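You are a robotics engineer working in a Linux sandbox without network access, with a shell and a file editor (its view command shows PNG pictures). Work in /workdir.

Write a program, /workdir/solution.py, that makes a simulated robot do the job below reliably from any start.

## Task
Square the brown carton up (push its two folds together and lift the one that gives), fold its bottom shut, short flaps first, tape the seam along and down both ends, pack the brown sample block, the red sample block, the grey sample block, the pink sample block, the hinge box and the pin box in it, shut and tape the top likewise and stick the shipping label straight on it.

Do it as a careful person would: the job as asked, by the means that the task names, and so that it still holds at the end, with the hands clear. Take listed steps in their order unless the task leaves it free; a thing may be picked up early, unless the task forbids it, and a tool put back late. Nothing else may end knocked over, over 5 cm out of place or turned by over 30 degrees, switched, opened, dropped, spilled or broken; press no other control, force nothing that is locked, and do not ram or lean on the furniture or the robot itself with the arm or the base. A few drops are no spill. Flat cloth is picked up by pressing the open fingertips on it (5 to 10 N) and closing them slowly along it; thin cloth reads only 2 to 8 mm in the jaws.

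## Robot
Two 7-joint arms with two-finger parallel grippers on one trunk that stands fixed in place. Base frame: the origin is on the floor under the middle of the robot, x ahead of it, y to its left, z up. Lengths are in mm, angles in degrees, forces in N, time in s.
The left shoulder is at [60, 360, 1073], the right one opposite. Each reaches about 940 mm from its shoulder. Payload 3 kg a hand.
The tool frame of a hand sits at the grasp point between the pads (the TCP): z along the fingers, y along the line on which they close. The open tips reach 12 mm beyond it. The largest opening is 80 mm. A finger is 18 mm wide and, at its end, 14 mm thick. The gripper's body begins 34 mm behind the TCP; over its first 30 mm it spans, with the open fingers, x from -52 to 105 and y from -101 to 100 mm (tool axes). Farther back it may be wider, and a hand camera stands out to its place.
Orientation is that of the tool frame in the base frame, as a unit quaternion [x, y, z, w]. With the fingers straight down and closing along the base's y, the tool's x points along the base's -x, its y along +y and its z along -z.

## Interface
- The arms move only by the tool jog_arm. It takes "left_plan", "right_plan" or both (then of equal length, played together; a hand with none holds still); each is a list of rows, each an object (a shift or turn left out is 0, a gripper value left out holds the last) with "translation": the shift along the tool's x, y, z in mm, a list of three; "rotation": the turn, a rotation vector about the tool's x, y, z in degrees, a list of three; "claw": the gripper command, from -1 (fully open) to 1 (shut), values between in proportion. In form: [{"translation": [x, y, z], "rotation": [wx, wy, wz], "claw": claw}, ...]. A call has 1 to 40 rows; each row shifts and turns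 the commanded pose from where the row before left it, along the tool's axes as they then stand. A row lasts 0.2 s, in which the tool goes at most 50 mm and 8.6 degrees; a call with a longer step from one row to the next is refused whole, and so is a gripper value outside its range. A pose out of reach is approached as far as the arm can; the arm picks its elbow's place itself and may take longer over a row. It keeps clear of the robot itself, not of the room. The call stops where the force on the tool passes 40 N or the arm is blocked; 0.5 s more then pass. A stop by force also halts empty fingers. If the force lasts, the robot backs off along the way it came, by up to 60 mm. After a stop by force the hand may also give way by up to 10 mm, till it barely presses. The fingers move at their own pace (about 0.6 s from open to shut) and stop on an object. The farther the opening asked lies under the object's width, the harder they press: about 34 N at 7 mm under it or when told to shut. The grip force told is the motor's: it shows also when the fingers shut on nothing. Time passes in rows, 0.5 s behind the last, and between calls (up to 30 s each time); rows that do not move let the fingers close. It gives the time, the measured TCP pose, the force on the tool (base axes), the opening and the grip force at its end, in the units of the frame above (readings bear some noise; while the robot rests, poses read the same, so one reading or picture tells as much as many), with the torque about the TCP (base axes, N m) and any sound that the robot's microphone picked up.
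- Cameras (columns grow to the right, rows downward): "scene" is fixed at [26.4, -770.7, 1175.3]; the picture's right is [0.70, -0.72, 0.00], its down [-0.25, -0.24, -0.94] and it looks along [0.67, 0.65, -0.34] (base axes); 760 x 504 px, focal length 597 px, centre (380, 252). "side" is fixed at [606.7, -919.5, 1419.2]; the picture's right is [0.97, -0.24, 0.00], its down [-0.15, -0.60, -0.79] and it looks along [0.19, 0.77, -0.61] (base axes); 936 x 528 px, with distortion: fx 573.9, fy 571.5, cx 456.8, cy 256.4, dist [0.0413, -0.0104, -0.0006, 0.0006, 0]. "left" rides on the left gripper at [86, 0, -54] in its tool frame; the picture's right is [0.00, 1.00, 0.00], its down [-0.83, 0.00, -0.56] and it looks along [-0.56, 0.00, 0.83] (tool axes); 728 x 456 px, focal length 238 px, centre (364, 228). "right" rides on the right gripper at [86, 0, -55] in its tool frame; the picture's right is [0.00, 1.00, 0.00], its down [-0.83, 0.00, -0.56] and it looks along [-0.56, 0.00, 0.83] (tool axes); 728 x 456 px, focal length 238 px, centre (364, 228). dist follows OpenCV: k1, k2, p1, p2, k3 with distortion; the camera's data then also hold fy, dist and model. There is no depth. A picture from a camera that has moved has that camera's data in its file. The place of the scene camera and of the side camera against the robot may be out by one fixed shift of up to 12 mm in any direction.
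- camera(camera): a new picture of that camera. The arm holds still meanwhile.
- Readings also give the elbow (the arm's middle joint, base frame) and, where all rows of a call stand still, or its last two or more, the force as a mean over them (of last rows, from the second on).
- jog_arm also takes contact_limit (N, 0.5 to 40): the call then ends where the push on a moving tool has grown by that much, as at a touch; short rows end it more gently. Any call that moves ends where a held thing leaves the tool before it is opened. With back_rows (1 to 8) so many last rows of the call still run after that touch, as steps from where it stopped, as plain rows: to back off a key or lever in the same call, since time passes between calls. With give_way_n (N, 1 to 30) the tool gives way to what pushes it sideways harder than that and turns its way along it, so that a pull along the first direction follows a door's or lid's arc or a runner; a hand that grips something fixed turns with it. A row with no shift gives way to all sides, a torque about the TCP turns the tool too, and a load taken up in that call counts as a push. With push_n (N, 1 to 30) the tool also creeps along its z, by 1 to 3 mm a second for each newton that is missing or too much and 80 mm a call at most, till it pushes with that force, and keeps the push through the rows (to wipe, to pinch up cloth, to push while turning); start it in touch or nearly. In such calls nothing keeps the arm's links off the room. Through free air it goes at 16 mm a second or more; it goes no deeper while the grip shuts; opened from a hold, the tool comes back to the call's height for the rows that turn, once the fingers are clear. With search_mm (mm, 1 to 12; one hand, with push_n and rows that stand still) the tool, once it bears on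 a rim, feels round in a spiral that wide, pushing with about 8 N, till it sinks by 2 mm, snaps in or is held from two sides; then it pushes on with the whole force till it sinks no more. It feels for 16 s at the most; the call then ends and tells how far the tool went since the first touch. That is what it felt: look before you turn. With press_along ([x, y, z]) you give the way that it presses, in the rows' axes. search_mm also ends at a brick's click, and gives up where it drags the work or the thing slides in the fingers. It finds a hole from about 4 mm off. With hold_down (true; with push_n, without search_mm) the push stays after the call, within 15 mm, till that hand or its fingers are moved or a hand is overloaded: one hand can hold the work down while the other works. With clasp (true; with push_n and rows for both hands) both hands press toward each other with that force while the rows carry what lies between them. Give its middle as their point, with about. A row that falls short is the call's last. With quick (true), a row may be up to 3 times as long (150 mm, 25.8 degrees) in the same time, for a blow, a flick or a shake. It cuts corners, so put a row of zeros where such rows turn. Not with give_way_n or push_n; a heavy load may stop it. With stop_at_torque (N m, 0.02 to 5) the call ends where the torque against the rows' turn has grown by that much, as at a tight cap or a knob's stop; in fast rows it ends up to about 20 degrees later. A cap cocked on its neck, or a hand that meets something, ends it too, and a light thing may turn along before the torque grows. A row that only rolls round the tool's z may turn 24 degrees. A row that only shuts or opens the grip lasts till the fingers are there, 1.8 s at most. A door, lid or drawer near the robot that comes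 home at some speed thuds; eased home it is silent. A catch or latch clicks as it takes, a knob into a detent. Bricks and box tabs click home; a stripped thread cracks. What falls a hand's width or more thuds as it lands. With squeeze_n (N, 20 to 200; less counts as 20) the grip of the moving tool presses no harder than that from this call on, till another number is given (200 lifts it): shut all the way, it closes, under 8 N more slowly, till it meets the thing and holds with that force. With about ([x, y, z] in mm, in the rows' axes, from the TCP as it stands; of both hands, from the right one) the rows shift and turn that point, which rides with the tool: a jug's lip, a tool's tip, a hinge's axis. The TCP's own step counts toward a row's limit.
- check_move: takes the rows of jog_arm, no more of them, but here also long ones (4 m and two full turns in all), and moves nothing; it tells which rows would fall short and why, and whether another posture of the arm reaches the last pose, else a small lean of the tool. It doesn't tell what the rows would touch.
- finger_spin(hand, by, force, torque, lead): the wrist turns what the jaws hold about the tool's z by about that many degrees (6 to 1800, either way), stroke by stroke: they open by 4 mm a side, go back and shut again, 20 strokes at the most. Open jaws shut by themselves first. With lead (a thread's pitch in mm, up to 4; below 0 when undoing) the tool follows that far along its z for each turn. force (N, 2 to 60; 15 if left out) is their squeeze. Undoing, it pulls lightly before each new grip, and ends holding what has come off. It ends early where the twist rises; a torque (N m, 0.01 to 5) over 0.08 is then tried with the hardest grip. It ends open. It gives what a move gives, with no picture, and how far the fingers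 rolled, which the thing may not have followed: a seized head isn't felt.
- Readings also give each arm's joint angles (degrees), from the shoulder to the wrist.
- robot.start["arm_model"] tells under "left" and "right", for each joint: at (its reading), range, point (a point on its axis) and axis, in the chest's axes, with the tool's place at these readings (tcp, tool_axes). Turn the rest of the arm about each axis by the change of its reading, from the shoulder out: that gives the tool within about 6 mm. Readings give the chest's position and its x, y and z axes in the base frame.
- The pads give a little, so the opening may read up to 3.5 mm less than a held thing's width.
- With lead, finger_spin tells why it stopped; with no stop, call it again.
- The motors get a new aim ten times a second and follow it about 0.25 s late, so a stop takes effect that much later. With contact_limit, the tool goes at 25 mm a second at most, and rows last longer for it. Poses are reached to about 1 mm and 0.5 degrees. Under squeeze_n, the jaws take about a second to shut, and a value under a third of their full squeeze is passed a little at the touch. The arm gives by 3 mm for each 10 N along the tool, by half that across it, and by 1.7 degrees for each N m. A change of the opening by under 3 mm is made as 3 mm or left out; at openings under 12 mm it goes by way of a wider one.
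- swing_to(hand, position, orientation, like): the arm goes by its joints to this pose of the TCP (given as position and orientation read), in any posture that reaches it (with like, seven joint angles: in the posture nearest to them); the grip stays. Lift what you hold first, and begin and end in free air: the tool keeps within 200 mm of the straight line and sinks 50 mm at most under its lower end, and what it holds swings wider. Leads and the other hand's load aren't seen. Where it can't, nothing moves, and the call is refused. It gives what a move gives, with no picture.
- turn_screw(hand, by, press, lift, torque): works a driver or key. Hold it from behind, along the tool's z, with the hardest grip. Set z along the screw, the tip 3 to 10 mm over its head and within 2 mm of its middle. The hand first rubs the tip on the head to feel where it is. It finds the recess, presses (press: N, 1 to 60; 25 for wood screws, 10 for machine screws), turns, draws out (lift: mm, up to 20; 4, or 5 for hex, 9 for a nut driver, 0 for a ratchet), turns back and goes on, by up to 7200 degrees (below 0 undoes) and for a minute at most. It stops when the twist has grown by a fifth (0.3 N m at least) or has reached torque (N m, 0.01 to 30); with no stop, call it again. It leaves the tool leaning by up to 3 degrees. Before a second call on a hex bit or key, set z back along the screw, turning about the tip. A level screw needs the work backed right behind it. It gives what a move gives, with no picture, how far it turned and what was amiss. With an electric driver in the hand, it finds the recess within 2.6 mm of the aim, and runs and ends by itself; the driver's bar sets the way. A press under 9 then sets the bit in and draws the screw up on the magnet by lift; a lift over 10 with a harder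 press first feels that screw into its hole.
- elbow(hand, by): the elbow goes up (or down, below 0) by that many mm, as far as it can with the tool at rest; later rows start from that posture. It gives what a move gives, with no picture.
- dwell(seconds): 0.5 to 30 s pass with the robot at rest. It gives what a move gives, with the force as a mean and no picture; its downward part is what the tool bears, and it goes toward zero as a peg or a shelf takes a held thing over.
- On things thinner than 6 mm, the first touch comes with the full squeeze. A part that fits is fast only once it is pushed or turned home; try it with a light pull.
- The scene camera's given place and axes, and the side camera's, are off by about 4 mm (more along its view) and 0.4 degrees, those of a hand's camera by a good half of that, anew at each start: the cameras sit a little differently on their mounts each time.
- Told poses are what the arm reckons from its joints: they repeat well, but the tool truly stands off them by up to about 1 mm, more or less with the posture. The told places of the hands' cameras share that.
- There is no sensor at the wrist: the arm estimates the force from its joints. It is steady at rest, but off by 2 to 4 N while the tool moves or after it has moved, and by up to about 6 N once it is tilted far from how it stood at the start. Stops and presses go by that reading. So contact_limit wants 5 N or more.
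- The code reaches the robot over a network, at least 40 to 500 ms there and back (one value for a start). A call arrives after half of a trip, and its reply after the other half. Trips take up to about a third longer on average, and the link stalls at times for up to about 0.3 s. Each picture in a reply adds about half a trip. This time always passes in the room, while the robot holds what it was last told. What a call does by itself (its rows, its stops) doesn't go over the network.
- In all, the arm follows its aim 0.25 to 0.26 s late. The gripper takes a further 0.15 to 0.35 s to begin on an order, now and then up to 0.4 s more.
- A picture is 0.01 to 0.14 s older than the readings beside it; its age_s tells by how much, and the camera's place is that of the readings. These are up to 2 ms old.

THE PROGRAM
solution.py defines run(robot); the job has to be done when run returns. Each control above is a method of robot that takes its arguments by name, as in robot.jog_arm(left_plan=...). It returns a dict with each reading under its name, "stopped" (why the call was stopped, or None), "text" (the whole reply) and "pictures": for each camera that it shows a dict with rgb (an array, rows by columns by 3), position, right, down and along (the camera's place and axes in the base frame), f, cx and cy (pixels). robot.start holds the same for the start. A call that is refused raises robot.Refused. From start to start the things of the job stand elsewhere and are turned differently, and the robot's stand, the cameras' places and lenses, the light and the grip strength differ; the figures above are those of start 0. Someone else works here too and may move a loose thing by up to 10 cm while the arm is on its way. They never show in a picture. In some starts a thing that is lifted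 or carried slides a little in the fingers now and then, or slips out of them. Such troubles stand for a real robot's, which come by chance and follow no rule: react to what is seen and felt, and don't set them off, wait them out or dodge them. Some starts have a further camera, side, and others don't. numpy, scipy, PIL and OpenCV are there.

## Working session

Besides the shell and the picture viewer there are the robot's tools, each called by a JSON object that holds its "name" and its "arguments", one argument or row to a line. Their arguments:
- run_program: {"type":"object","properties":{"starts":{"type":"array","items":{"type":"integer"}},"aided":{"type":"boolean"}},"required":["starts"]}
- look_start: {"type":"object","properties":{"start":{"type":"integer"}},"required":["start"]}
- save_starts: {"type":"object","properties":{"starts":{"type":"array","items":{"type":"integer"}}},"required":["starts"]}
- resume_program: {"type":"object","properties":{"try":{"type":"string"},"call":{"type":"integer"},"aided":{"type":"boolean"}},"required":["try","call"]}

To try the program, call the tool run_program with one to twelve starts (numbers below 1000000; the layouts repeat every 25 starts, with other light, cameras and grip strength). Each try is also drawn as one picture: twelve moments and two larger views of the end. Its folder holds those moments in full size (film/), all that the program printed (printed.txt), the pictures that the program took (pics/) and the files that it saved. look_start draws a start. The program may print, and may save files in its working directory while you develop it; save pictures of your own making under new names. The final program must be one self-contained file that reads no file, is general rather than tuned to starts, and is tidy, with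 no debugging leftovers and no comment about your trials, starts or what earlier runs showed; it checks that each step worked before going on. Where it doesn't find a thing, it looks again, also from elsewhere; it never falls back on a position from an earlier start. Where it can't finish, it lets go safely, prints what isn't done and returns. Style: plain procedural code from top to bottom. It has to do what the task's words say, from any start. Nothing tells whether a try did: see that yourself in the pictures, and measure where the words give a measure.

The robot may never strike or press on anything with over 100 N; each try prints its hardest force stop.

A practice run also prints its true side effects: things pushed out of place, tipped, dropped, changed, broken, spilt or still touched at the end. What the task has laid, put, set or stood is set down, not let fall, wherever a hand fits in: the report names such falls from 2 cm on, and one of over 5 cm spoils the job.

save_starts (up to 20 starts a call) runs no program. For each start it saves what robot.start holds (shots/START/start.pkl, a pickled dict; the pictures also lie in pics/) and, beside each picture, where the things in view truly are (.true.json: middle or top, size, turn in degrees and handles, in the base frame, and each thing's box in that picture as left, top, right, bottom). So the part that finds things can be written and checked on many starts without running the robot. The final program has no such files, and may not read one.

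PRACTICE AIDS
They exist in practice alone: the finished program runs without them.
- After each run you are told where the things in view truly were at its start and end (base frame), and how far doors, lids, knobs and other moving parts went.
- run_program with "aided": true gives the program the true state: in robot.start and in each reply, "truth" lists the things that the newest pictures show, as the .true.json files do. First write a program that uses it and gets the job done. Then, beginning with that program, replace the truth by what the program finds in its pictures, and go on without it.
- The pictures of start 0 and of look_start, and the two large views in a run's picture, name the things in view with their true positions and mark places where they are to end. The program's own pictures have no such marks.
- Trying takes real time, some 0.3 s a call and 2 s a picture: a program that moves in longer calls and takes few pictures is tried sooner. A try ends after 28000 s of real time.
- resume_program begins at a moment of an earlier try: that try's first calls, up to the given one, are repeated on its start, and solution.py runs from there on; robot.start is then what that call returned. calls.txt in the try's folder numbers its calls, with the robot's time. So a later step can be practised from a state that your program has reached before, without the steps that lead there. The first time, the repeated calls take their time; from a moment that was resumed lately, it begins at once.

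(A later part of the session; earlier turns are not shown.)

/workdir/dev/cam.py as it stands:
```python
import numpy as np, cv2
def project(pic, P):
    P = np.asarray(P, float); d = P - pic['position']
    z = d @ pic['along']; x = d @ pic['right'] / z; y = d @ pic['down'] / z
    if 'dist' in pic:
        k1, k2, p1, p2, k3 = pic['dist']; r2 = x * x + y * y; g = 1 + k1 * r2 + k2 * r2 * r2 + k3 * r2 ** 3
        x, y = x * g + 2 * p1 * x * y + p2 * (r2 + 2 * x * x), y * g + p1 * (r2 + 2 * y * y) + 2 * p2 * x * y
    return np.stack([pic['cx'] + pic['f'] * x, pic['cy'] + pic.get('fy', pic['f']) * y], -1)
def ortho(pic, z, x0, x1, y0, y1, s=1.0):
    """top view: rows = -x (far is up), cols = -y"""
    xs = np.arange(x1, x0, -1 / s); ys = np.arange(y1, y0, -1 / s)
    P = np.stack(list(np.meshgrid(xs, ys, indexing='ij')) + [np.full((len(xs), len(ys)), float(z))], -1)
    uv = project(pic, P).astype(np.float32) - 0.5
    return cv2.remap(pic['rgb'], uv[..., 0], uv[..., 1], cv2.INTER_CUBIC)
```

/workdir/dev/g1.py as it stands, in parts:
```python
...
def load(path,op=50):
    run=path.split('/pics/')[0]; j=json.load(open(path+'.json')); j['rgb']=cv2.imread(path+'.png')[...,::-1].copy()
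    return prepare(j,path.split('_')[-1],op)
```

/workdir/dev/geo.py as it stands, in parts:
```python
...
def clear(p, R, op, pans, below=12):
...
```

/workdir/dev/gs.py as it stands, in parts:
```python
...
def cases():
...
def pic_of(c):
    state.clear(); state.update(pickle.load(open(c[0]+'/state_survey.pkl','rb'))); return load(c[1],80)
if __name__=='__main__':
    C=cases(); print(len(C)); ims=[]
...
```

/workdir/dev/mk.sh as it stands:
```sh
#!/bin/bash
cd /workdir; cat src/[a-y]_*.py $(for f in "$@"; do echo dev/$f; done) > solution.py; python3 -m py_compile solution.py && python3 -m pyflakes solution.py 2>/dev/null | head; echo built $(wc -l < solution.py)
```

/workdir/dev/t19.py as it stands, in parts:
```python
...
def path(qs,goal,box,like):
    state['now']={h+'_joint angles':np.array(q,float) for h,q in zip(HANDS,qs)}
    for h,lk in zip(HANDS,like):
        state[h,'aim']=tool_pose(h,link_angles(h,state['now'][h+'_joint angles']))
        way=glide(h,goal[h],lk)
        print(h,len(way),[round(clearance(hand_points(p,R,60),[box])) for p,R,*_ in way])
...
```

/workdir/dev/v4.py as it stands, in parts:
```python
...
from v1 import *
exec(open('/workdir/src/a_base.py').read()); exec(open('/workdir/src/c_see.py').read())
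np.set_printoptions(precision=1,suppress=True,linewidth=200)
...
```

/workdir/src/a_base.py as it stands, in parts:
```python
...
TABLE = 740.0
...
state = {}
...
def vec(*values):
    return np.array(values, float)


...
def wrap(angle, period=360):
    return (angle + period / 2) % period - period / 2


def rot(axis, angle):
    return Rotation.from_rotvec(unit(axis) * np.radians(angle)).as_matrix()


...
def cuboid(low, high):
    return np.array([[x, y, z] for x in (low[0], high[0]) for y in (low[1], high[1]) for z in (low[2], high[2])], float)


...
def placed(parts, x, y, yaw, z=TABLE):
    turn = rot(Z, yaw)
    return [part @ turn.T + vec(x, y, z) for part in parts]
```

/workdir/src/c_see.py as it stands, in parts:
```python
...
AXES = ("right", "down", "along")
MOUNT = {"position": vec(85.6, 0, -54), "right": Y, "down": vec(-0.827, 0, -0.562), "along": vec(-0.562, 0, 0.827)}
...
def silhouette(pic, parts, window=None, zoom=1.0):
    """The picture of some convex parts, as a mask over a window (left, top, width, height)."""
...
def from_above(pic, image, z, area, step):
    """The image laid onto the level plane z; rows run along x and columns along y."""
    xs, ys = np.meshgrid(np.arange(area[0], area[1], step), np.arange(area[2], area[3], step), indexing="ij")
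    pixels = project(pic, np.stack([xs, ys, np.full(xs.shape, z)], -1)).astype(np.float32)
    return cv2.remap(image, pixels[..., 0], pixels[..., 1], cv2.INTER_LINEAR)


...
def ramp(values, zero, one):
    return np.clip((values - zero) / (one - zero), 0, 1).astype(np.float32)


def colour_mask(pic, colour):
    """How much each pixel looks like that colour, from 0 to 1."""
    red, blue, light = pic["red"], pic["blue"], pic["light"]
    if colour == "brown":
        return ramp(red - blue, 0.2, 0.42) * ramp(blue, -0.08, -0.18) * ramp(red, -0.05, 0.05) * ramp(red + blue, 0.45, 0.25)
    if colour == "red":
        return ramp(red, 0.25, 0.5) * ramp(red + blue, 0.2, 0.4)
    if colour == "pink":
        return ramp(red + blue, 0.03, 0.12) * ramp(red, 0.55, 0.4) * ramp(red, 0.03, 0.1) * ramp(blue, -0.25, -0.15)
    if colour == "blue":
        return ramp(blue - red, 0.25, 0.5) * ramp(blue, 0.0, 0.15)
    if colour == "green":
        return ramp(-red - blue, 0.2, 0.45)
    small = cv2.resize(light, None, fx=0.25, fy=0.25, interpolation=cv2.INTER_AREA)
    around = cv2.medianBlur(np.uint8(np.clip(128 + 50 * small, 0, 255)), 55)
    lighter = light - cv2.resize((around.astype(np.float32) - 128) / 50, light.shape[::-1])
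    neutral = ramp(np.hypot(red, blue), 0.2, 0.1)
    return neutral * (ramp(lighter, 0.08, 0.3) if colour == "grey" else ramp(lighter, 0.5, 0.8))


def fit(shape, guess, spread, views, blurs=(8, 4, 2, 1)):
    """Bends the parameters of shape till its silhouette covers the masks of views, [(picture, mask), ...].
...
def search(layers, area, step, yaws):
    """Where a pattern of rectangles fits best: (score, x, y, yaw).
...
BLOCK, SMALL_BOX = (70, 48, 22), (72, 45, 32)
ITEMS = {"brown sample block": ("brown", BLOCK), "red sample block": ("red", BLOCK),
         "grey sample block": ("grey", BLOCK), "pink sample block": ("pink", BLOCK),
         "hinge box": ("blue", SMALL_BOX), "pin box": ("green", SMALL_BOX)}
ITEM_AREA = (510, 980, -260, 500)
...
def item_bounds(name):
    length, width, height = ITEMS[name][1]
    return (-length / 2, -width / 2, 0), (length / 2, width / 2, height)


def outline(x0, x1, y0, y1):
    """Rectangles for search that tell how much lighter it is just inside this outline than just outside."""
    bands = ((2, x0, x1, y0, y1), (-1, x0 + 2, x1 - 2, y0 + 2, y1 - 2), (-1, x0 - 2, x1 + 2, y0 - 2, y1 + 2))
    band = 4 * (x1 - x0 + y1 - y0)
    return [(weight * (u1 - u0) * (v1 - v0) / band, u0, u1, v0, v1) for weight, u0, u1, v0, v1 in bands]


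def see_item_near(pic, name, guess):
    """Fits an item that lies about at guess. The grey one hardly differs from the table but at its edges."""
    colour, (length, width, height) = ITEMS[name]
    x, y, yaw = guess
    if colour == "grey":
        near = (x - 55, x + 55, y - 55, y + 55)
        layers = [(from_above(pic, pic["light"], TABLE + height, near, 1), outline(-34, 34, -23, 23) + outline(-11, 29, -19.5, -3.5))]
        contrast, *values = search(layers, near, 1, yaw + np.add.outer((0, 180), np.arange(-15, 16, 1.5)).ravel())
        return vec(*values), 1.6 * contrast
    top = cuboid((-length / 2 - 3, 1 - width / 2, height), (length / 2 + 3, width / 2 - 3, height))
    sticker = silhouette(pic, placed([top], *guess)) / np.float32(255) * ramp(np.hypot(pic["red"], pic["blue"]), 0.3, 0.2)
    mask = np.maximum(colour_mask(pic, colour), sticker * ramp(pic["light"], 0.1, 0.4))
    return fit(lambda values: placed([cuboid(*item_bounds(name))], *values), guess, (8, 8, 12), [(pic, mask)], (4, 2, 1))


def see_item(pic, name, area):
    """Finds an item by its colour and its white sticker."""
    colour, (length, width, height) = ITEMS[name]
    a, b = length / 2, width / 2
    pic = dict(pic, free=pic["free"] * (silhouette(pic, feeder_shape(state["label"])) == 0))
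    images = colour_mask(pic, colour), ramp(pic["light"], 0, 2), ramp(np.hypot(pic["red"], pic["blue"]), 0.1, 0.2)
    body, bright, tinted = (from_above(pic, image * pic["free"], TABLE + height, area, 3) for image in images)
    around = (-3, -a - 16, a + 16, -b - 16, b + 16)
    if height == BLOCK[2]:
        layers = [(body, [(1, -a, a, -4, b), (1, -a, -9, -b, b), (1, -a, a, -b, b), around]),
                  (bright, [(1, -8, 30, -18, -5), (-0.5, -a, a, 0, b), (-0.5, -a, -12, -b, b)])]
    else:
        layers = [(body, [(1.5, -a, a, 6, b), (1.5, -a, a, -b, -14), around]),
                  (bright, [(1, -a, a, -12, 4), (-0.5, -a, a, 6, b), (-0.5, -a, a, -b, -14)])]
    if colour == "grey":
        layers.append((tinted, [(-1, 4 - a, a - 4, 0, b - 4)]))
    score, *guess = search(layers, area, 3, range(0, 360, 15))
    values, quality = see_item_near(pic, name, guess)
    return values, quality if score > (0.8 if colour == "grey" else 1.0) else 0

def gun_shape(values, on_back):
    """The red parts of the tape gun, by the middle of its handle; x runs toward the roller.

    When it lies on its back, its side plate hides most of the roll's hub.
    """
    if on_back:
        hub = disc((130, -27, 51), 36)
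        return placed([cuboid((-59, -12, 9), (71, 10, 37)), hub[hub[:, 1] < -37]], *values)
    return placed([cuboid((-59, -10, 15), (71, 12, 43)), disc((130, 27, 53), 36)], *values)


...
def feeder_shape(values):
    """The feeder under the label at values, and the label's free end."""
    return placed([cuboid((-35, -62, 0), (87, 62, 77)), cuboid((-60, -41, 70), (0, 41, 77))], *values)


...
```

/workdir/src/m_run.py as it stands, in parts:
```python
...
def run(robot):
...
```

```bash
cd /workdir && cat dev/g1.py && cat > dev/gs2.py <<'EOF'
exec(open('/workdir/dev/gs.py').read().split("if __name__")[0])
import sys,time
from multiprocessing import Pool
cv2.setNumThreads(1)
def edges_of(pic, area, step, sigma, eps):
    top = from_above(pic, pic["light"], TABLE + 22, area, step)
    free = from_above(pic, cv2.erode(pic["free"], np.ones((7, 7))), TABLE + 22, area, step)
    return np.tanh((top - cv2.GaussianBlur(top, (0, 0), sigma / step)) / eps) * free
def outl(x0, x1, y0, y1, w=2, k=1):
    bands = ((2, x0, x1, y0, y1), (-1, x0 + w, x1 - w, y0 + w, y1 - w), (-1, x0 - w, x1 + w, y0 - w, y1 + w))
    band = 2 * w * (x1 - x0 + y1 - y0)
    return [(k * weight * (u1 - u0) * (v1 - v0) / band, u0, u1, v0, v1) for weight, u0, u1, v0, v1 in bands]
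def wide(pic, area, sigma, eps, w, hide=None):
    pic = dict(pic, free=pic["free"] * (silhouette(pic, feeder_shape(state["label"])) == 0))
    if hide is not None: pic['free'] = pic['free'] * (silhouette(pic, placed([cuboid((-45,-34,0),(45,34,24))], *hide)) == 0)
    tinted = from_above(pic, ramp(np.hypot(pic["red"], pic["blue"]), 0.08, 0.16), TABLE + 22, area, 2)
    return search([(edges_of(pic, area, 2, sigma, eps), outl(-34, 34, -23, 23, w, .25) + outl(-11, 29, -19.5, -3.5, w, .25)), (tinted, [(-0.5, -31, 31, 0, 20)])], area, 2, range(0, 360, 6))
P=[(3,0.04,3),(4,0.04,4),(3,0.02,3),(3,0.08,3)]
def job(c):
    p=pic_of(c); out=[]
    for prm in P:
        s,*g=wide(p,ITEM_AREA,*prm); n=wide(p,ITEM_AREA,*prm,hide=c[2])
        out.append((s,np.linalg.norm(vec(*g[:2])-c[2][:2]),n[0],n[1],n[2]))
    return out
if __name__=='__main__':
    C=cases(); t=time.time()
    with Pool(os.cpu_count()) as pool: R=np.array(pool.map(job,C))
    print(time.time()-t)
    for k,prm in enumerate(P):
        r=R[:,k]; ok=r[:,1]<10
        print(prm,'ok',ok.sum(),'pos',np.round(np.percentile(r[ok,0],[0,5,25,50]),2),'neg',np.round(np.percentile(r[:,2],[50,75,95,100]),2))
        for i in np.where(~ok)[0]: print('   ',C[i][1][-30:],np.round(r[i],2),np.round(C[i][2]))
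EOF
nproc; bash dev/mk.sh; timeout 550 python3 dev/gs2.py
```

```text
import sys,json,pickle; sys.path.insert(0,'/workdir'); sys.path.insert(0,'/workdir/dev')
import numpy as np, cv2
exec(open('/workdir/solution.py').read().split('# ======== debug layer')[0])
import cam
np.set_printoptions(precision=1,suppress=True,linewidth=200)
def load(path,op=50):
    run=path.split('/pics/')[0]; j=json.load(open(path+'.json')); j['rgb']=cv2.imread(path+'.png')[...,::-1].copy()
    return prepare(j,path.split('_')[-1],op)
2
built 1738
216.83689188957214
(3, 0.04, 3) ok 82 pos [0.4 0.4 0.4 0.5] neg [0.3 0.3 0.3 0.3]
(4, 0.04, 4) ok 82 pos [0.5 0.5 0.5 0.5] neg [0.3 0.3 0.3 0.4]
(3, 0.02, 3) ok 82 pos [0.4 0.4 0.5 0.5] neg [0.3 0.3 0.3 0.4]
(3, 0.08, 3) ok 82 pos [0.3 0.3 0.4 0.4] neg [0.2 0.2 0.3 0.3]
```

```bash
cd /workdir && sed -i 's/^P=.*/P=[(4,0.04,4),(4,0.025,4)]/; s/^if __name__==.__main__.:$/np.set_printoptions(precision=3)\nif __name__=="__main__":/' dev/gs2.py && cat >> dev/gs2.py <<'EOF'
    for i in np.argsort(-R[:,0,2])[:6]: print(C[i][1][-30:],R[i,0],C[i][2])
    for i in np.argsort(R[:,0,0])[:6]: print(C[i][1][-30:],R[i,0],C[i][2])
EOF
timeout 550 python3 dev/gs2.py
```

```text
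113.97756838798523
(4, 0.04, 4) ok 82 pos [0.45 0.48 0.52 0.54] neg [0.3  0.32 0.35 0.4 ]
(4, 0.025, 4) ok 82 pos [0.46 0.5  0.53 0.55] neg [0.32 0.34 0.36 0.44]
/runs/078_start2/pics/005_left [  0.566   2.236   0.405 654.     72.   ] [707. 196.  54.]
runs/073_start20/pics/237_left [  0.519   1.      0.366 558.    254.   ] [772.   47.  331.5]
/runs/077_start4/pics/324_left [  0.602   4.123   0.356 772.    284.   ] [685. 270.  90.]
runs/078_start10/pics/368_left [  0.582   0.      0.354 544.    226.   ] [618.  32. 276.]
/runs/078_start8/pics/295_left [  0.608   1.      0.352 758.    162.   ] [580. 135.  90.]
runs/073_start20/pics/002_left [  0.518   1.      0.34  560.    254.   ] [772.   47.  331.5]
runs/078_start11/pics/002_left [  0.449   1.414   0.277 744.     64.   ] [757. -37. 264.]
runs/078_start14/pics/006_left [  0.453   1.414   0.257 658.    -20.   ] [717. -13. 183.]
runs/078_start14/pics/002_left [  0.464   1.414   0.249 754.     78.   ] [717. -13. 183.]
runs/078_start14/pics/009_left [  0.467   1.414   0.314 520.    138.   ] [717. -13. 183.]
/runs/069_start1/pics/002_left [   0.481    0.       0.255  604.    -120.   ] [ 658. -110.  273.]
runs/078_start11/pics/009_left [  0.483   1.414   0.29  520.    128.   ] [757. -37. 264.]
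```

```bash
cd /workdir && cat dev/i4.py; sed -n 1,12p runs/078_start10/trace.txt; grep -c . runs/078_start10/trace.txt; cat dev/dbg.py
```

```text
exec(open('/workdir/dev/g1.py').read())
import glob, os
from multiprocessing import Pool
def job(st):
    state.update(pickle.load(open(f'/workdir/runs/077_start{st}/state_survey.pkl','rb')))
    out=[]; rng=np.random.default_rng(st)
    for f in sorted(glob.glob(f'/workdir/runs/077_start{st}/pics/*_left.json'))[4:]:
        j=json.load(open(f))
        if not (895<j['position'][2]<925 and j['along'][2]<-0.8): continue
        p=load(f[:-5],80); turn=np.column_stack([p[k] for k in AXES])@np.array([MOUNT[k] for k in AXES]); tcp=p['position']-turn@MOUNT['position']
        area=(tcp[0]-70,tcp[0]+70,tcp[1]-70,tcp[1]+70)
        r=[(n,)+see_item(p,n,area) for n in ITEMS]; r=[x for x in r if x[2]>0.4 and np.linalg.norm(x[1][:2]-tcp[:2])<30]
        for n,v,q in r:
            errs=[]
            for k in range(3):
                w,q2=see_item_near(p,n,v+rng.uniform(-4,4,3)); d=w-v; d[2]=wrap(d[2],180); errs.append(f'{np.abs(d).max():.1f}/{q2:.2f}')
            out.append(f"{st} {f[-13:-10]} {n[:5]} q{q:.2f} "+' '.join(errs))
        if not r: out.append(f'{st} {f[-13:-10]} none')
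        if len(out)>11: break
    return out
with Pool(5) as P:
    for o in P.map(job,[0,1,4,6,8]): print(' | '.join(o))
1 2.1 survey [646, 131, 1060] F[0.2, 0.4, 0.7] T[-0.09, 0.01, 0.01] o79.9 q[14, 15, 8, 101, -2, 65, 23] | [620, -399, 1100] F[-0.4, 1.8, -1.6] T[0.3, 0.0, 0.09] o79.9 q[2, 1, -6, 113, 0, 66, -4]  
4 5.8 survey [690, 190, 1030] F[0.6, -0.1, -1.0] T[0.0, 0.01, 0.07] o79.9 q[9, 29, 5, 82, 5, 82, 27] | [691, -559, 1051] F[-0.4, 0.0, -1.3] T[0.25, 0.02, 0.16] o79.9 q[-9, 32, -12, 74, 5, 90, -6]  
7 9.7 survey [670, 39, 1030] F[1.5, 0.6, 0.5] T[-0.02, 0.27, 0.02] o79.9 q[19, 33, 11, 76, -4, 79, 15] | [690, -341, 1060] F[-0.1, 0.4, -0.2] T[0.01, 0.03, 0.11] o79.9 q[5, 27, -4, 80, 1, 91, -4]  
10 14.5 find_gun [751, -576, 921] F[-0.3, 0.5, -0.8] T[0.1, -0.09, 0.09] o50.0 q[-12, 40, -8, 82, 6, 58, -21]  
12 16.9 find_gun [750, -574, 920] F[-1.4, 0.4, -0.8] T[0.25, -0.26, 0.17] o50.0 q[-11, 40, -8, 82, 6, 58, -20]  
14 19.1 close_on_gun [781, -566, 851] F[-1.7, -0.1, -0.6] T[0.06, -0.2, 0.1] o50.0 q[-12, 51, -5, 73, 5, 56, -27]  
15 20.3 close_on_gun [781, -566, 807] F[-1.6, 0.3, -0.1] T[0.13, -0.07, 0.01] o50.0 q[-12, 56, -5, 72, 5, 52, -27]  
16 22.5 close_on_gun [781, -566, 772] F[-0.7, -0.1, -0.6] T[0.23, -0.04, 0.3] o50.0 q[-13, 60, -5, 70, 5, 50, -27]  
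17 24.4 close_on_gun [781, -566, 772] F[-0.1, -0.4, -0.5] T[0.25, 0.14, 0.23] o22.1 q[-13, 60, -5, 70, 5, 50, -27]  
19 26.9 take_gun [781, -566, 816] F[-0.3, -0.4, -5.3] T[0.06, 0.12, 0.18] o22.1 q[-12, 55, -5, 72, 5, 53, -26]  
21 30.2 put_gun [694, -758, 817] F[-1.3, 0.1, -5.2] T[0.06, 0.2, 0.11] o22.1 q[-27, 55, -7, 73, 7, 53, -36]  
22 33.4 put_gun [694, -759, 772] F[-0.6, -0.7, -3.5] T[0.02, 0.03, 0.18] o22.1 q[-28, 59, -7, 71, 8, 50, -36]  
431

# ======== debug layer
import pickle, time, traceback
np.set_printoptions(precision=1, suppress=True, linewidth=200)
D = {'calls': 0, 'truth': {}, 'fit': 0}
class Proxy:
    def __init__(s, r): s.r = r; s.start = r.start; s.Refused = r.Refused
    def __getattr__(s, n):
        def f(**kw):
            r = getattr(s.r, n)(**kw); D['calls'] += 1
            if r.get('truth'):
                for t in r['truth']: D['truth'][t['name']] = dict(t, at=r.get('clock', state['now']['clock']))
            if 'left_position' in r:
                ex = [l for l in r['text'].split('\n') if l.strip() and not l.startswith(('clock', 'left_', 'right_', 'chest', 'stopped', 'truth', 'taken', 'left joints', 'right joints', 'stops so far'))]
                who = [fr.name for fr in traceback.extract_stack() if fr.name not in ('move', 'move_both', 'f', 'travel', 'grip', 'look', 'rise', '<listcomp>', 'w')][-1]
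                with open('trace.txt', 'a') as fo:
                    fo.write(f"{D['calls']} {r['clock']} {who} " + ' | '.join(f"{[round(a) for a in r[h + '_position']]} F{r[h + '_ft_force']} T{r[h + '_ft_torque']} o{r[h + '_opening']} q{[round(a) for a in r[h + '_joint angles']]}" for h in HANDS if n == 'jog_arm' and h + '_plan' in kw or n != 'jog_arm' and h in kw.values()) + f" {(r.get('stopped') or '')[:90]} {' / '.join(ex)[:150] if n != 'camera' else 'CAM'}\n")
                if any('leant' in l for l in ex): print('  !', who, [l for l in ex if 'leant' in l])
            return r
        return f
def tr(name): return D['truth'].get(name, {})
def flaps():
    return ' '.join(f"{''.join(w[0] for w in n.split()[2:])}{t['now']:.0f}" for n, t in sorted(D['truth'].items()) if 'now' in t and t['at'] > state['now']['clock'] - 4)
def say(*a): print(f"[{D['calls']} {state['now']['clock']:.0f}s]", *a)
def dump(name, obj):
    D['fit'] += 1; pickle.dump(obj, open(f"{name}{D['calls']:03d}.pkl", 'wb'))
def slim(p): return {k: v for k, v in p.items() if k not in ('red', 'blue', 'light')}
def keep(): return {k: v for k, v in state.items() if k not in ('robot', 'now', 'views')}
_see_carton = see_carton
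def see_carton(pics, guess, upper, lower, lying=False):
    v, q = _see_carton(pics, guess, upper, lower, lying)
    dump('carton', dict(pics=[slim(p) for p in pics], guess=guess, upper=upper, lower=lower, lying=lying, v=v, q=q, truth=dict(D['truth']), state=keep()))
    c = tr('brown carton'); e = ''
    if c and c['at'] > state['now']['clock'] - 4:
        m, R = carton_pose(v, lying, lower); sd = R @ vec(85 * sin(v[3]) + 1.75, -85 * cos(v[3]), 0)
        e = f"err{min((m + k * sd - c['centre'] for k in (1, -1)), key=np.linalg.norm)} yaw{c['yaw']}"
    if not D.get('quiet'): say('carton', v, f'q{q:.2f}', e, flaps())
    return v, q
def checkpoint(name):
    say('==', name); pickle.dump(keep(), open(f'state_{name}.pkl', 'wb'))
def begin(robot, saved=None):
    state.clear(); state.update(pickle.load(open(saved, 'rb')) if saved else {})
    state.update(robot=Proxy(robot), now=dict(robot.start), heard='')
    if not saved: state.update({(h, 'aim'): measured(h) for h in HANDS})
def probe(tag):
    pic = look('right'); dump('gun_' + tag, dict(pic=slim(pic), pose=measured('right'), aim=aim('right'), truth=tr('red tape gun'), state=keep()))
    g = tr('red tape gun'); p, R = measured('right'); n = state['now']
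    say(tag, 'gun', R.T @ (np.array(g['centre']) - p) if g and g['at'] > n['clock'] - 1 else None, 'off', p - aim('right')[0], 'F', n['right_ft_force'], n['left_ft_force'], 'o', n['right_opening'], 'heard', state['heard'].split()); state['heard'] = ''
def guarded(robot, steps, saved=None):
    begin(robot, saved)
    try: steps()
    except Trouble as t: say('TROUBLE', str(t)[:150], [(f.name, f.lineno) for f in traceback.extract_tb(t.__traceback__)][2:-1])
def peek(tag, cam='scene'):
    state['robot'].camera(camera=cam); n = state['now']; c = tr('brown carton'); g = tr('red tape gun'); p, R = measured('right')
    say(tag, 'box', box_in_rim(), flaps(), 'gun', R.T @ (np.array(g['centre']) - p) if g and g['at'] > n['clock'] - 1 else None, 'offR', p - aim('right')[0], 'FR', n['right_ft_force'], 'FL', n['left_ft_force'], 'o', n['right_opening'], state['heard'].split()); state['heard'] = ''
def resumed(robot, steps, path):
    d = pickle.load(open('/workdir/runs/' + path, 'rb')); d = d.get('state', d)
    state.clear(); state.update(d); state.update(robot=Proxy(robot), now=dict(robot.start), heard='')
    if 'clock' not in state['now']: note(state['robot'].dwell(seconds=0.5))
    state.update({(h, 'aim'): measured(h) for h in HANDS})
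    try: steps()
    except Trouble as t: say('TROUBLE', str(t)[:150], [(f.name, f.lineno) for f in traceback.extract_tb(t.__traceback__)][2:-1])
def true_box():
    c = tr('brown carton'); R = rot(Z, c['yaw'] + 90); m = np.array(c['centre'])
    return min((m + k * 86.75 * R[:, 0] for k in (1, -1)), key=lambda q: np.linalg.norm((q - state['rim'][0])[:2])), wrap(c['yaw'] + 90, 180)
def box_in_rim():
    m, yaw = true_box(); o, R = state['rim']
    return vec(*(R.T @ (m - o))[:2], wrap(yaw - np.degrees(np.arctan2(R[1, 0], R[0, 0])), 180))
```

```bash
cd /workdir && python3 - <<'EOF'
p='src/c_see.py'; s=open(p).read()
a=s.index('def outline('); b=s.index('def gun_shape')
new='''def outline(x0, x1, y0, y1):
    """Rectangles for search that tell how much lighter it is just inside this outline than just outside."""
    bands = ((2, x0, x1, y0, y1), (-1, x0 + 4, x1 - 4, y0 + 4, y1 - 4), (-1, x0 - 4, x1 + 4, y0 - 4, y1 + 4))
    band = 8 * (x1 - x0 + y1 - y0)
    return [(weight * (u1 - u0) * (v1 - v0) / band, u0, u1, v0, v1) for weight, u0, u1, v0, v1 in bands]


def see_grey_block(pic, area, step, yaws):
    """Finds the grey block by its edges and those of its sticker, since its colour hardly differs from the table's."""
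    images = pic["light"], cv2.erode(pic["free"], np.ones((7, 7))), ramp(np.hypot(pic["red"], pic["blue"]), 0.08, 0.16)
    light, free, tinted = (from_above(pic, image, TABLE + BLOCK[2], area, step) for image in images)
    edges = np.tanh((light - cv2.GaussianBlur(light, (0, 0), 4 / step)) / 0.04) * free
    layers = [(edges, outline(-34, 34, -23, 23) + outline(-11, 29, -19.5, -3.5)), (tinted, [(-2, -31, 31, 0, 20)])]
    score, *values = search(layers, area, step, yaws)
    return vec(*values), float(ramp(np.array(score), 1.25, 2.05))


def see_item_near(pic, name, guess):
    """Fits an item that lies about at guess."""
    colour, (length, width, height) = ITEMS[name]
    x, y, yaw = guess
    if colour == "grey":
        return see_grey_block(pic, (x - 60, x + 60, y - 60, y + 60), 1, yaw + np.add.outer((0, 180), np.arange(-15, 16, 1.5)).ravel())
    top = cuboid((-length / 2 - 3, 1 - width / 2, height), (length / 2 + 3, width / 2 - 3, height))
    sticker = silhouette(pic, placed([top], *guess)) / np.float32(255) * ramp(np.hypot(pic["red"], pic["blue"]), 0.3, 0.2)
    mask = np.maximum(colour_mask(pic, colour), sticker * ramp(pic["light"], 0.1, 0.4))
    return fit(lambda values: placed([cuboid(*item_bounds(name))], *values), guess, (8, 8, 12), [(pic, mask)], (4, 2, 1))


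def see_item(pic, name, area):
    """Finds an item by its colour and its white sticker."""
    colour, (length, width, height) = ITEMS[name]
    a, b = length / 2, width / 2
    pic = dict(pic, free=pic["free"] * (silhouette(pic, feeder_shape(state["label"])) == 0))
    if colour == "grey":
        return see_item_near(pic, name, see_grey_block(pic, area, 2, range(0, 360, 6))[0])
    images = colour_mask(pic, colour), ramp(pic["light"], 0, 2)
    body, bright = (from_above(pic, image * pic["free"], TABLE + height, area, 3) for image in images)
    around = (-3, -a - 16, a + 16, -b - 16, b + 16)
    if height == BLOCK[2]:
        layers = [(body, [(1, -a, a, -4, b), (1, -a, -9, -b, b), (1, -a, a, -b, b), around]),
                  (bright, [(1, -8, 30, -18, -5), (-0.5, -a, a, 0, b), (-0.5, -a, -12, -b, b)])]
    else:
        layers = [(body, [(1.5, -a, a, 6, b), (1.5, -a, a, -b, -14), around]),
                  (bright, [(1, -a, a, -12, 4), (-0.5, -a, a, 6, b), (-0.5, -a, a, -b, -14)])]
    score, *guess = search(layers, area, 3, range(0, 360, 15))
    values, quality = see_item_near(pic, name, guess)
    return values, quality if score > 1 else 0


'''
s=s[:a]+new+s[b:]
s=s.replace('''    neutral = ramp(np.hypot(red, blue), 0.2, 0.1)
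    return neutral * (ramp(lighter, 0.08, 0.3) if colour == "grey" else ramp(lighter, 0.5, 0.8))''','''    return ramp(np.hypot(red, blue), 0.2, 0.1) * ramp(lighter, 0.5, 0.8)''')
open(p,'w').write(s)
EOF
grep -n '"grey"' src/*.py; bash dev/mk.sh
cat > dev/gs3.py <<'EOF'
exec(open('/workdir/dev/gs.py').read().split("if __name__")[0])
from multiprocessing import Pool
cv2.setNumThreads(1); np.set_printoptions(precision=2)
N='grey sample block'
def job(c):
    p=pic_of(c); v,q=see_item(p,N,ITEM_AREA)
    h=dict(p,free=p['free']*(silhouette(p, placed([cuboid((-45,-34,0),(45,34,24))], *c[2])) == 0))
    return q,np.linalg.norm(v[:2]-c[2][:2]),abs(wrap(v[2]-c[2][2],180)),see_item(h,N,ITEM_AREA)[1]
def near(run):
    if not os.path.exists(run+'/state_survey.pkl'): return []
    state.clear(); state.update(pickle.load(open(run+'/state_survey.pkl','rb'))); out=[]
    for f in sorted(glob.glob(run+'/pics/*_left.json'))[4:]:
        j=json.load(open(f))
        if not (895<j['position'][2]<925 and j['along'][2]<-0.8): continue
        p=load(f[:-5],80); turn=np.column_stack([p[k] for k in AXES])@np.array([MOUNT[k] for k in AXES]); tcp=p['position']-turn@MOUNT['position']
        yaw=np.degrees(np.arctan2(-turn[1,0],-turn[0,0])); g=tcp+15.5*rot(Z,yaw)[:,0]
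        v,q=max((see_item_near(p,N,vec(g[0],g[1],yaw+d)) for d in (0,90)),key=lambda r:r[1])
        out.append(f"{q:.2f}"+(f"({np.linalg.norm(v[:2]-g[:2]):.0f},{wrap(v[2]-yaw,90):.0f})" if q>0.3 else ''))
    return [run[-11:]]+out
with Pool(2) as pool:
    R=np.array(pool.map(job,cases())); print(np.percentile(R,[0,5,50,95,100],axis=0))
    for o in pool.map(near,sorted(glob.glob('/workdir/runs/07[78]_start*'))): print(' '.join(o))
EOF
timeout 570 python3 dev/gs3.py
```

```text
src/c_see.py:44:    if (hand, "grey") not in state:
src/c_see.py:47:        state[hand, "grey"] = np.median(samples[np.ptp(samples, axis=1) < 0.35], axis=0)
src/c_see.py:48:    logs = logs - state[hand, "grey"]
src/c_see.py:159:         "grey sample block": ("grey", BLOCK), "pink sample block": ("pink", BLOCK),
src/c_see.py:203:    if colour == "grey":
src/c_see.py:216:    if colour == "grey":
built 1744
[[0.87 0.   0.   0.  ]
 [1.   0.   0.   0.  ]
 [1.   1.   0.   0.08]
 [1.   2.24 1.5  0.3 ]
 [1.   4.47 1.5  0.46]]
/077_start0 0.00 0.00 0.27 0.00 0.07 0.00 1.00(2,0) 0.00 0.00 0.00 0.00
/077_start1 0.00 0.00 1.00(0,0) 0.14 0.00 0.00 1.00(4,-2) 1.00(2,-2) 1.00(3,0) 1.00(1,0) 1.00(4,-2) 1.00(1,0) 1.00(2,0) 1.00(1,0) 1.00(2,0) 1.00(2,-2) 1.00(2,-2) 1.00(2,0) 1.00(3,0) 1.00(2,-2) 1.00(3,-2) 1.00(1,0) 1.00(3,-2) 0.00 0.00 0.00 0.00 0.00
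/077_start3 0.00 1.00(3,-2) 1.00(3,-2) 1.00(4,-2) 1.00(5,0) 1.00(4,-2) 1.00(5,-2) 1.00(4,-2) 1.00(4,-2) 1.00(4,-2) 1.00(4,-2) 1.00(4,-0) 1.00(5,-2) 1.00(4,-2) 1.00(4,-2) 1.00(4,0) 1.00(4,-2) 1.00(4,0) 1.00(4,-2) 1.00(4,-1) 1.00(4,-2) 1.00(4,0) 1.00(4,-2) 1.00(4,2) 1.00(4,-2) 1.00(5,-2) 1.00(4,-2) 1.00(4,-2) 1.00(4,-2) 1.00(4,-2) 1.00(4,0) 1.00(4,-2) 1.00(3,0) 1.00(5,0) 1.00(4,-2) 1.00(4,-2) 1.00(4,0) 1.00(4,-1) 1.00(3,-2) 1.00(6,-2) 1.00(4,-1) 1.00(4,-1) 1.00(4,0) 1.00(4,-2) 1.00(4,-2) 1.00(4,-2) 1.00(4,-2) 1.00(4,-2) 1.00(4,0) 1.00(4,0) 1.00(4,0) 1.00(4,-2) 1.00(4,-2) 1.00(4,-1) 1.00(4,-2) 1.00(4,0) 1.00(4,-1) 1.00(4,-2) 1.00(4,0) 1.00(4,0) 1.00(4,0) 1.00(4,-2) 1.00(5,-2) 1.00(4,0)
/077_start4 0.18 1.00(2,0) 0.00 0.24 0.26 0.11 1.00(1,0) 1.00(4,2) 0.00 0.00 0.00
/077_start6 0.01 0.70(37,0) 0.00 1.00(2,0) 0.00 0.00 0.00 0.00
/077_start8 0.00 1.00(3,0) 0.04 0.29 0.17 1.00(4,-2)
078_start10 0.12 0.08 0.00 0.00 0.00 0.00 0.00 0.00 0.00 0.00
078_start11 0.00 1.00(14,2) 0.05 0.00 0.00 1.00(4,0) 0.00 0.00 0.00
078_start12 0.20 1.00(2,0) 0.00
078_start14 0.03 1.00(2,0) 0.02 0.16 1.00(2,-2) 0.00 0.00 0.00 0.00
078_start15 0.00 0.22 0.02 1.00(20,0) 1.00(7,0) 0.00 0.00 0.00 0.00
/078_start2 0.00 0.00 0.00 0.20 1.00(3,2) 0.00 0.00 0.00 0.00 0.00 0.00 0.00 0.00
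/078_start3 0.00 1.00(2,-2) 0.20 0.35(29,-2) 1.00(4,-2) 0.00 0.00 0.00
/078_start7 1.00(1,0) 1.00(2,0) 0.00 0.00 0.00 1.00(1,0) 0.00 0.00 0.00 0.00 0.00
/078_start8 0.00 1.00(3,0) 0.31(16,0) 0.28 0.05 1.00(2,0) 0.00 0.00 0.00 0.00
/078_start9 0.19 1.00(2,0)
```

```bash
cd /workdir && for s in 7 8 11 14 15; do echo == $s; grep -n "hold_flaps_shut\|bring_gun" runs/078_start$s/trace.txt | awk '{print}' | sed -n '5,6p;12,13p' | cut -c1-210; done; grep -h "held thing left" runs/07[78]_start*/trace.txt | cut -c1-60,130-260 | head -20
```

```text
== 7
118:146 278.2 hold_flaps_shut [748, -356, 1046] F[-1.0, 0.5, -0.8] T[0.02, 0.07, 0.05] o0.0 q[-27, 20, 26, 105, 20, 41, -65]  
119:147 280.2 hold_flaps_shut [691, -438, 1130] F[0.6, 2.6, -0.5] T[-0.18, 0.21, 0.13] o0.0 q[-34, 18, 26, 89, 7, 78, -103]  
340:405 779.5 hold_flaps_shut [636, -177, 978] F[0.3, 0.0, 0.0] T[0.07, 0.02, 0.0] o36.0 q[22, 39, 24, 90, -28, 26, 16] | [684, -365, 972] F[0.9, 0.4, -0.5] T[0.0, 0.19, 0.1] o0.0 q[-36, 16, 35, 122, 26, 28, -7
342:407 783.4 hold_flaps_shut [629, -183, 909] F[0.6, 2.6, 0.9] T[0.09, -0.03, 0.04] o36.2 q[26, 44, 19, 90, -31, 19, 20] | [690, -358, 904] F[-0.9, 1.1, 0.6] T[-0.11, 0.11, -0.03] o0.0 q[-33, 25, 32, 122, 24, 
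== 8
132:160 306.8 hold_flaps_shut [750, -354, 1046] F[1.5, -0.1, 0.9] T[-0.12, 0.02, -0.32] o0.0 q[-32, 21, 32, 104, 17, 42, -65]  
133:161 309.6 hold_flaps_shut [697, -438, 1129] F[1.5, 0.1, 0.2] T[-0.03, 0.02, -0.12] o0.0 q[-39, 20, 33, 86, 4, 80, -102]  
354:419 799.2 hold_flaps_shut [638, -176, 980] F[0.8, -0.5, 2.9] T[0.04, 0.16, -0.17] o35.9 q[23, 39, 24, 90, -28, 26, 16] | [687, -365, 972] F[0.6, 0.4, 1.0] T[-0.2, -0.2, -0.09] o0.0 q[-39, 17, 37, 122, 24, 2
356:421 802.6 hold_flaps_shut [632, -184, 910] F[1.1, -2.8, 2.4] T[0.29, -0.02, 0.03] o36.2 q[26, 45, 19, 89, -31, 20, 20] | [695, -358, 905] F[0.4, 0.3, 1.3] T[-0.24, -0.12, -0.17] o0.0 q[-35, 26, 34, 121, 21,
== 11
100:122 272.1 hold_flaps_shut [754, -360, 1046] F[-1.0, 0.1, -0.2] T[-0.27, 0.08, 0.01] o0.0 q[-33, 22, 32, 103, 16, 42, -64]  
101:123 274.2 hold_flaps_shut [698, -443, 1129] F[0.4, 0.2, 1.1] T[-0.14, 0.32, 0.05] o0.0 q[-40, 21, 34, 86, 4, 79, -102]  
132:164 366.8 hold_flaps_shut [625, -195, 986] F[0.2, 1.4, 1.8] T[0.14, 0.16, -0.17] o36.5 q[23, 39, 26, 88, -32, 28, 22] | [707, -350, 978] F[-1.0, -0.5, 1.3] T[-0.07, -0.07, 0.08] o0.0 q[-37, 20, 37, 118, 20,
133:165 369.4 hold_flaps_shut [721, -334, 943] F[-5.0, 0.1, 15.4] T[-0.33, 0.14, 0.05] o0.0 q[-33, 26, 35, 116, 17, 24, -65]  
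== 14
104:130 275.7 hold_flaps_shut [749, -354, 1046] F[0.8, -1.6, -0.9] T[0.42, -0.04, 0.0] o0.0 q[-32, 21, 32, 104, 17, 42, -64]  
105:131 278.5 hold_flaps_shut [695, -436, 1129] F[0.1, -1.3, -0.7] T[0.29, 0.02, -0.07] o0.0 q[-38, 20, 33, 87, 5, 79, -102]  
161:199 434.1 hold_flaps_shut [614, -202, 1022] F[0.0, -0.5, 1.7] T[-0.09, 0.18, -0.09] o36.0 q[27, 36, 23, 88, -31, 32, 29] | [733, -318, 1023] F[-0.3, -0.2, 0.0] T[0.28, -0.18, 0.18] o0.0 q[-33, 21, 36, 109, 
163:201 437.8 hold_flaps_shut [614, -202, 947] F[0.1, -0.4, 3.2] T[-0.07, 0.18, 0.06] o36.0 q[30, 41, 18, 89, -36, 25, 33] | [734, -318, 950] F[-0.7, -1.4, -0.4] T[0.29, -0.26, 0.05] o0.0 q[-31, 28, 34, 111, 16
== 15
71:94 200.4 hold_flaps_shut [748, -356, 1047] F[-0.1, 0.0, 0.3] T[0.13, 0.1, -0.11] o0.0 q[-36, 22, 36, 104, 14, 41, -62]  
72:95 202.5 hold_flaps_shut [692, -438, 1129] F[-1.0, -0.9, -0.9] T[0.17, -0.01, -0.16] o0.0 q[-43, 20, 38, 88, 3, 79, -101]  
323:386 747.4 hold_flaps_shut [638, -175, 979] F[1.0, 0.3, -0.8] T[-0.09, 0.2, -0.2] o36.0 q[33, 37, 11, 91, -14, 24, 8] | [684, -364, 973] F[-1.8, -0.9, -1.5] T[0.33, -0.25, -0.18] o0.0 q[-39, 17, 37, 122, 24,
325:388 750.5 hold_flaps_shut [631, -181, 911] F[0.8, 0.1, 0.2] T[0.03, 0.03, -0.03] o36.1 q[35, 42, 9, 92, -15, 17, 10] | [693, -356, 905] F[-2.3, -1.3, -1.2] T[0.28, -0.09, -0.02] o0.0 q[-35, 26, 34, 122, 21,
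270 609.5 bring_item [760, 148, 989] F[-1.0, 0.2, -0.2] T[0. (left hand): the held thing left the tool; the commanded pose is now the  heard: thud
338 748.2 bring_item [714, 270, 907] F[-0.4, -0.3, -0.8] T[0ow 4 (left hand): the held thing left the tool; the commanded pose is now the  
467 1051.6 carry_gun_off [690, -760, 972] F[-0.1, 2.2, -0.8]in row 28 (right hand): the held thing left the tool; the commanded pose is now th heard: thud
472 949.4 bring_item [640, 48, 959] F[-0.9, -2.5, -3.3] T[0.w 6 (left hand): the held thing left the tool; the commanded pose is now the  heard: thud
96 136.8 take_gun [701, -651, 810] F[-1.1, 0.0, -0.9] T[0.06right hand): the held thing left the tool; the commanded pose is now the 
239 440.8 put_gun [691, -759, 815] F[-2.2, -1.4, -1.0] T[0.1 (right hand): the held thing left the tool; the commanded pose is now the 
343 629.3 bring_item [685, 284, 786] F[0.0, -0.5, -1.2] T[0.(left hand): the held thing left the tool; the commanded pose is now the  
452 993.5 bring_item [611, 180, 960] F[-0.2, 1.4, 0.3] T[-0. (left hand): the held thing left the tool; the commanded pose is now the  
64 93.9 find_items [700, 45, 885] F[-2.2, -0.2, 0.3] T[-0.03t hand): the held thing left the tool; the commanded pose is now the  
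213 418.8 take_gun [694, -760, 814] F[-0.1, 0.3, 1.0] T[-0.1(right hand): the held thing left the tool; the commanded pose is now the 
280 548.9 bring_gun [695, -761, 916] F[0.8, -1.3, 0.0] T[-0.(right hand): the held thing left the tool; the commanded pose is now the 
281 550.1 bring_gun [694, -761, 916] F[0.9, -1.3, 0.0] T[-0.right hand): the held thing left the tool; the commanded pose is now the 
18 23.0 bring_item [667, -21, 878] F[1.1, 0.4, 0.8] T[-0.3, t hand): the held thing left the tool; the commanded pose is now the  
314 616.6 bring_item [743, 47, 887] F[0.2, -0.3, 1.3] T[-0.0 (left hand): the held thing left the tool; the commanded pose is now the  
326 632.4 bring_item [742, 46, 990] F[0.5, 0.8, 0.4] T[-0.17left hand): the held thing left the tool; the commanded pose is now the  heard: thud
354 671.5 bring_item [716, 106, 784] F[-0.3, -0.7, 1.2] T[-0w 2 (left hand): the held thing left the tool; the commanded pose is now the  
139 284.5 take_gun [691, -761, 816] F[-1.3, -1.0, -0.3] T[0.ight hand): the held thing left the tool; the commanded pose is now the 
196 397.8 bring_gun [691, -761, 917] F[-0.1, -0.9, 0.6] T[0. (right hand): the held thing left the tool; the commanded pose is now the 
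549 1119.7 let_flaps_go [685, -134, 906] F[-1.7, -1.1, -0.3]w 14 (left hand): the held thing left the tool; the commanded pose is now the 
589 1202.0 take_gun [694, -761, 808] F[-0.4, -0.4, -1.2] T[05 (right hand): the held thing left the tool; the commanded pose is now the 
```

```bash
cd /workdir && cat dev/stubs.py; cat dev/dry.sh; cat dev/x1.py
```

```text
import os
_survey = S.survey
def survey():
    _survey()
    S.see_gun = lambda pic: (S.state['gun'], 1)
    if os.environ.get('BACK'): S.state['gun'][3] = 1
    S.see_flat_carton = lambda pic: ((S.vec(*S.SQUARING_PLACE[:2], 3) if flat.pop() else S.state['carton']), 1)
    S._see_carton = lambda pics, guess, upper, lower, lying=False: (S.vec(*guess[:4], *upper), 1)
    S.see_item = lambda pic, name, area: (S.state['items'][name].copy(), 1)
    S.see_item_near = lambda pic, name, guess: (S.state['items'][name].copy(), 1)
    S.see_label = lambda pic, *a: (S.vec(*S.state['carton'][:2], S.state['carton'][2] + 90), 1) if a else (S.state['label'], 1 if 'find_label' in [f.name for f in traceback.extract_stack()] else 0)
    S.dump = lambda *a: None
    S._handle = lambda: S.vec(0, 0)
flat = [1] * 20 + [0]
S.survey = survey
S.STEPS = ((S.STEPS[0][0], survey),) + S.STEPS[1:]
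def MOCK_WIDTH(h, p):
    names = [f.name for f in traceback.extract_stack()]
    f = sys._getframe()
    while f and f.f_code.co_name != 'bring_item': f = f.f_back
    if f: return S.ITEMS[f.f_locals['name']][1][0 if f.f_locals['turn'] % 180 else 1]
    return 22 if 'take_gun' in names else 0
S.MOCK_WIDTH = MOCK_WIDTH
S.peek = lambda *a: None
S.probe = lambda *a: None
S.watch_carton = lambda: S.vec(0, 0)
_tg = S.tape_is_whole
S.tape_is_whole = lambda: _tg() or True
#!/bin/bash
cd /workdir; python3 dev/mock.py ${1:-13} 2>&1 | grep -v "open_carton\|'roll'\|'tape_seam'\|put_gun\|tumble\|find_carton\|fold_short_flaps'" | cut -c1-220 | tail -${2:-12}

def run(robot):
    def width(): return round((colour_mask(look("right"), "red")[5:40, 230:500] > 0.5).sum(1).mean())
    def steps():
        set_rim(state['carton'], OPEN); state['gun length'] = GUN_LENGTH; place = GUN_PARK
        for speed, gspeed in ((200, 150), (40, 90)) * 5:
            ws = [width()]
            move(right=shifted(aim("right"), 100 * Z), speed=speed)
            move(right=glide("right", gun_pose(-175, 60, -30), like=TAPING_POSTURE), speed=gspeed, turn=gspeed / 5); ws.append(width())
            touch = shifted(gun_pose(-95, TOP, -2), -45 * state["rim"][1][:, 0])
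            move(right=shifted(touch, 30 * Z), speed=100, turn=25); ws.append(width())
            move(right=[gun_pose(-95, 60, -2), gun_pose(-110, 90, 0)], speed=120, turn=30)
            travel(right=shifted(gun_grip(GUN_PARK), 120 * Z)); ws.append(width())
            say(speed, gspeed, ws)
            put_gun(GUN_PARK); take_gun()
    resumed(robot, steps, '078_start10/state_fold_long_flaps.pkl')
```

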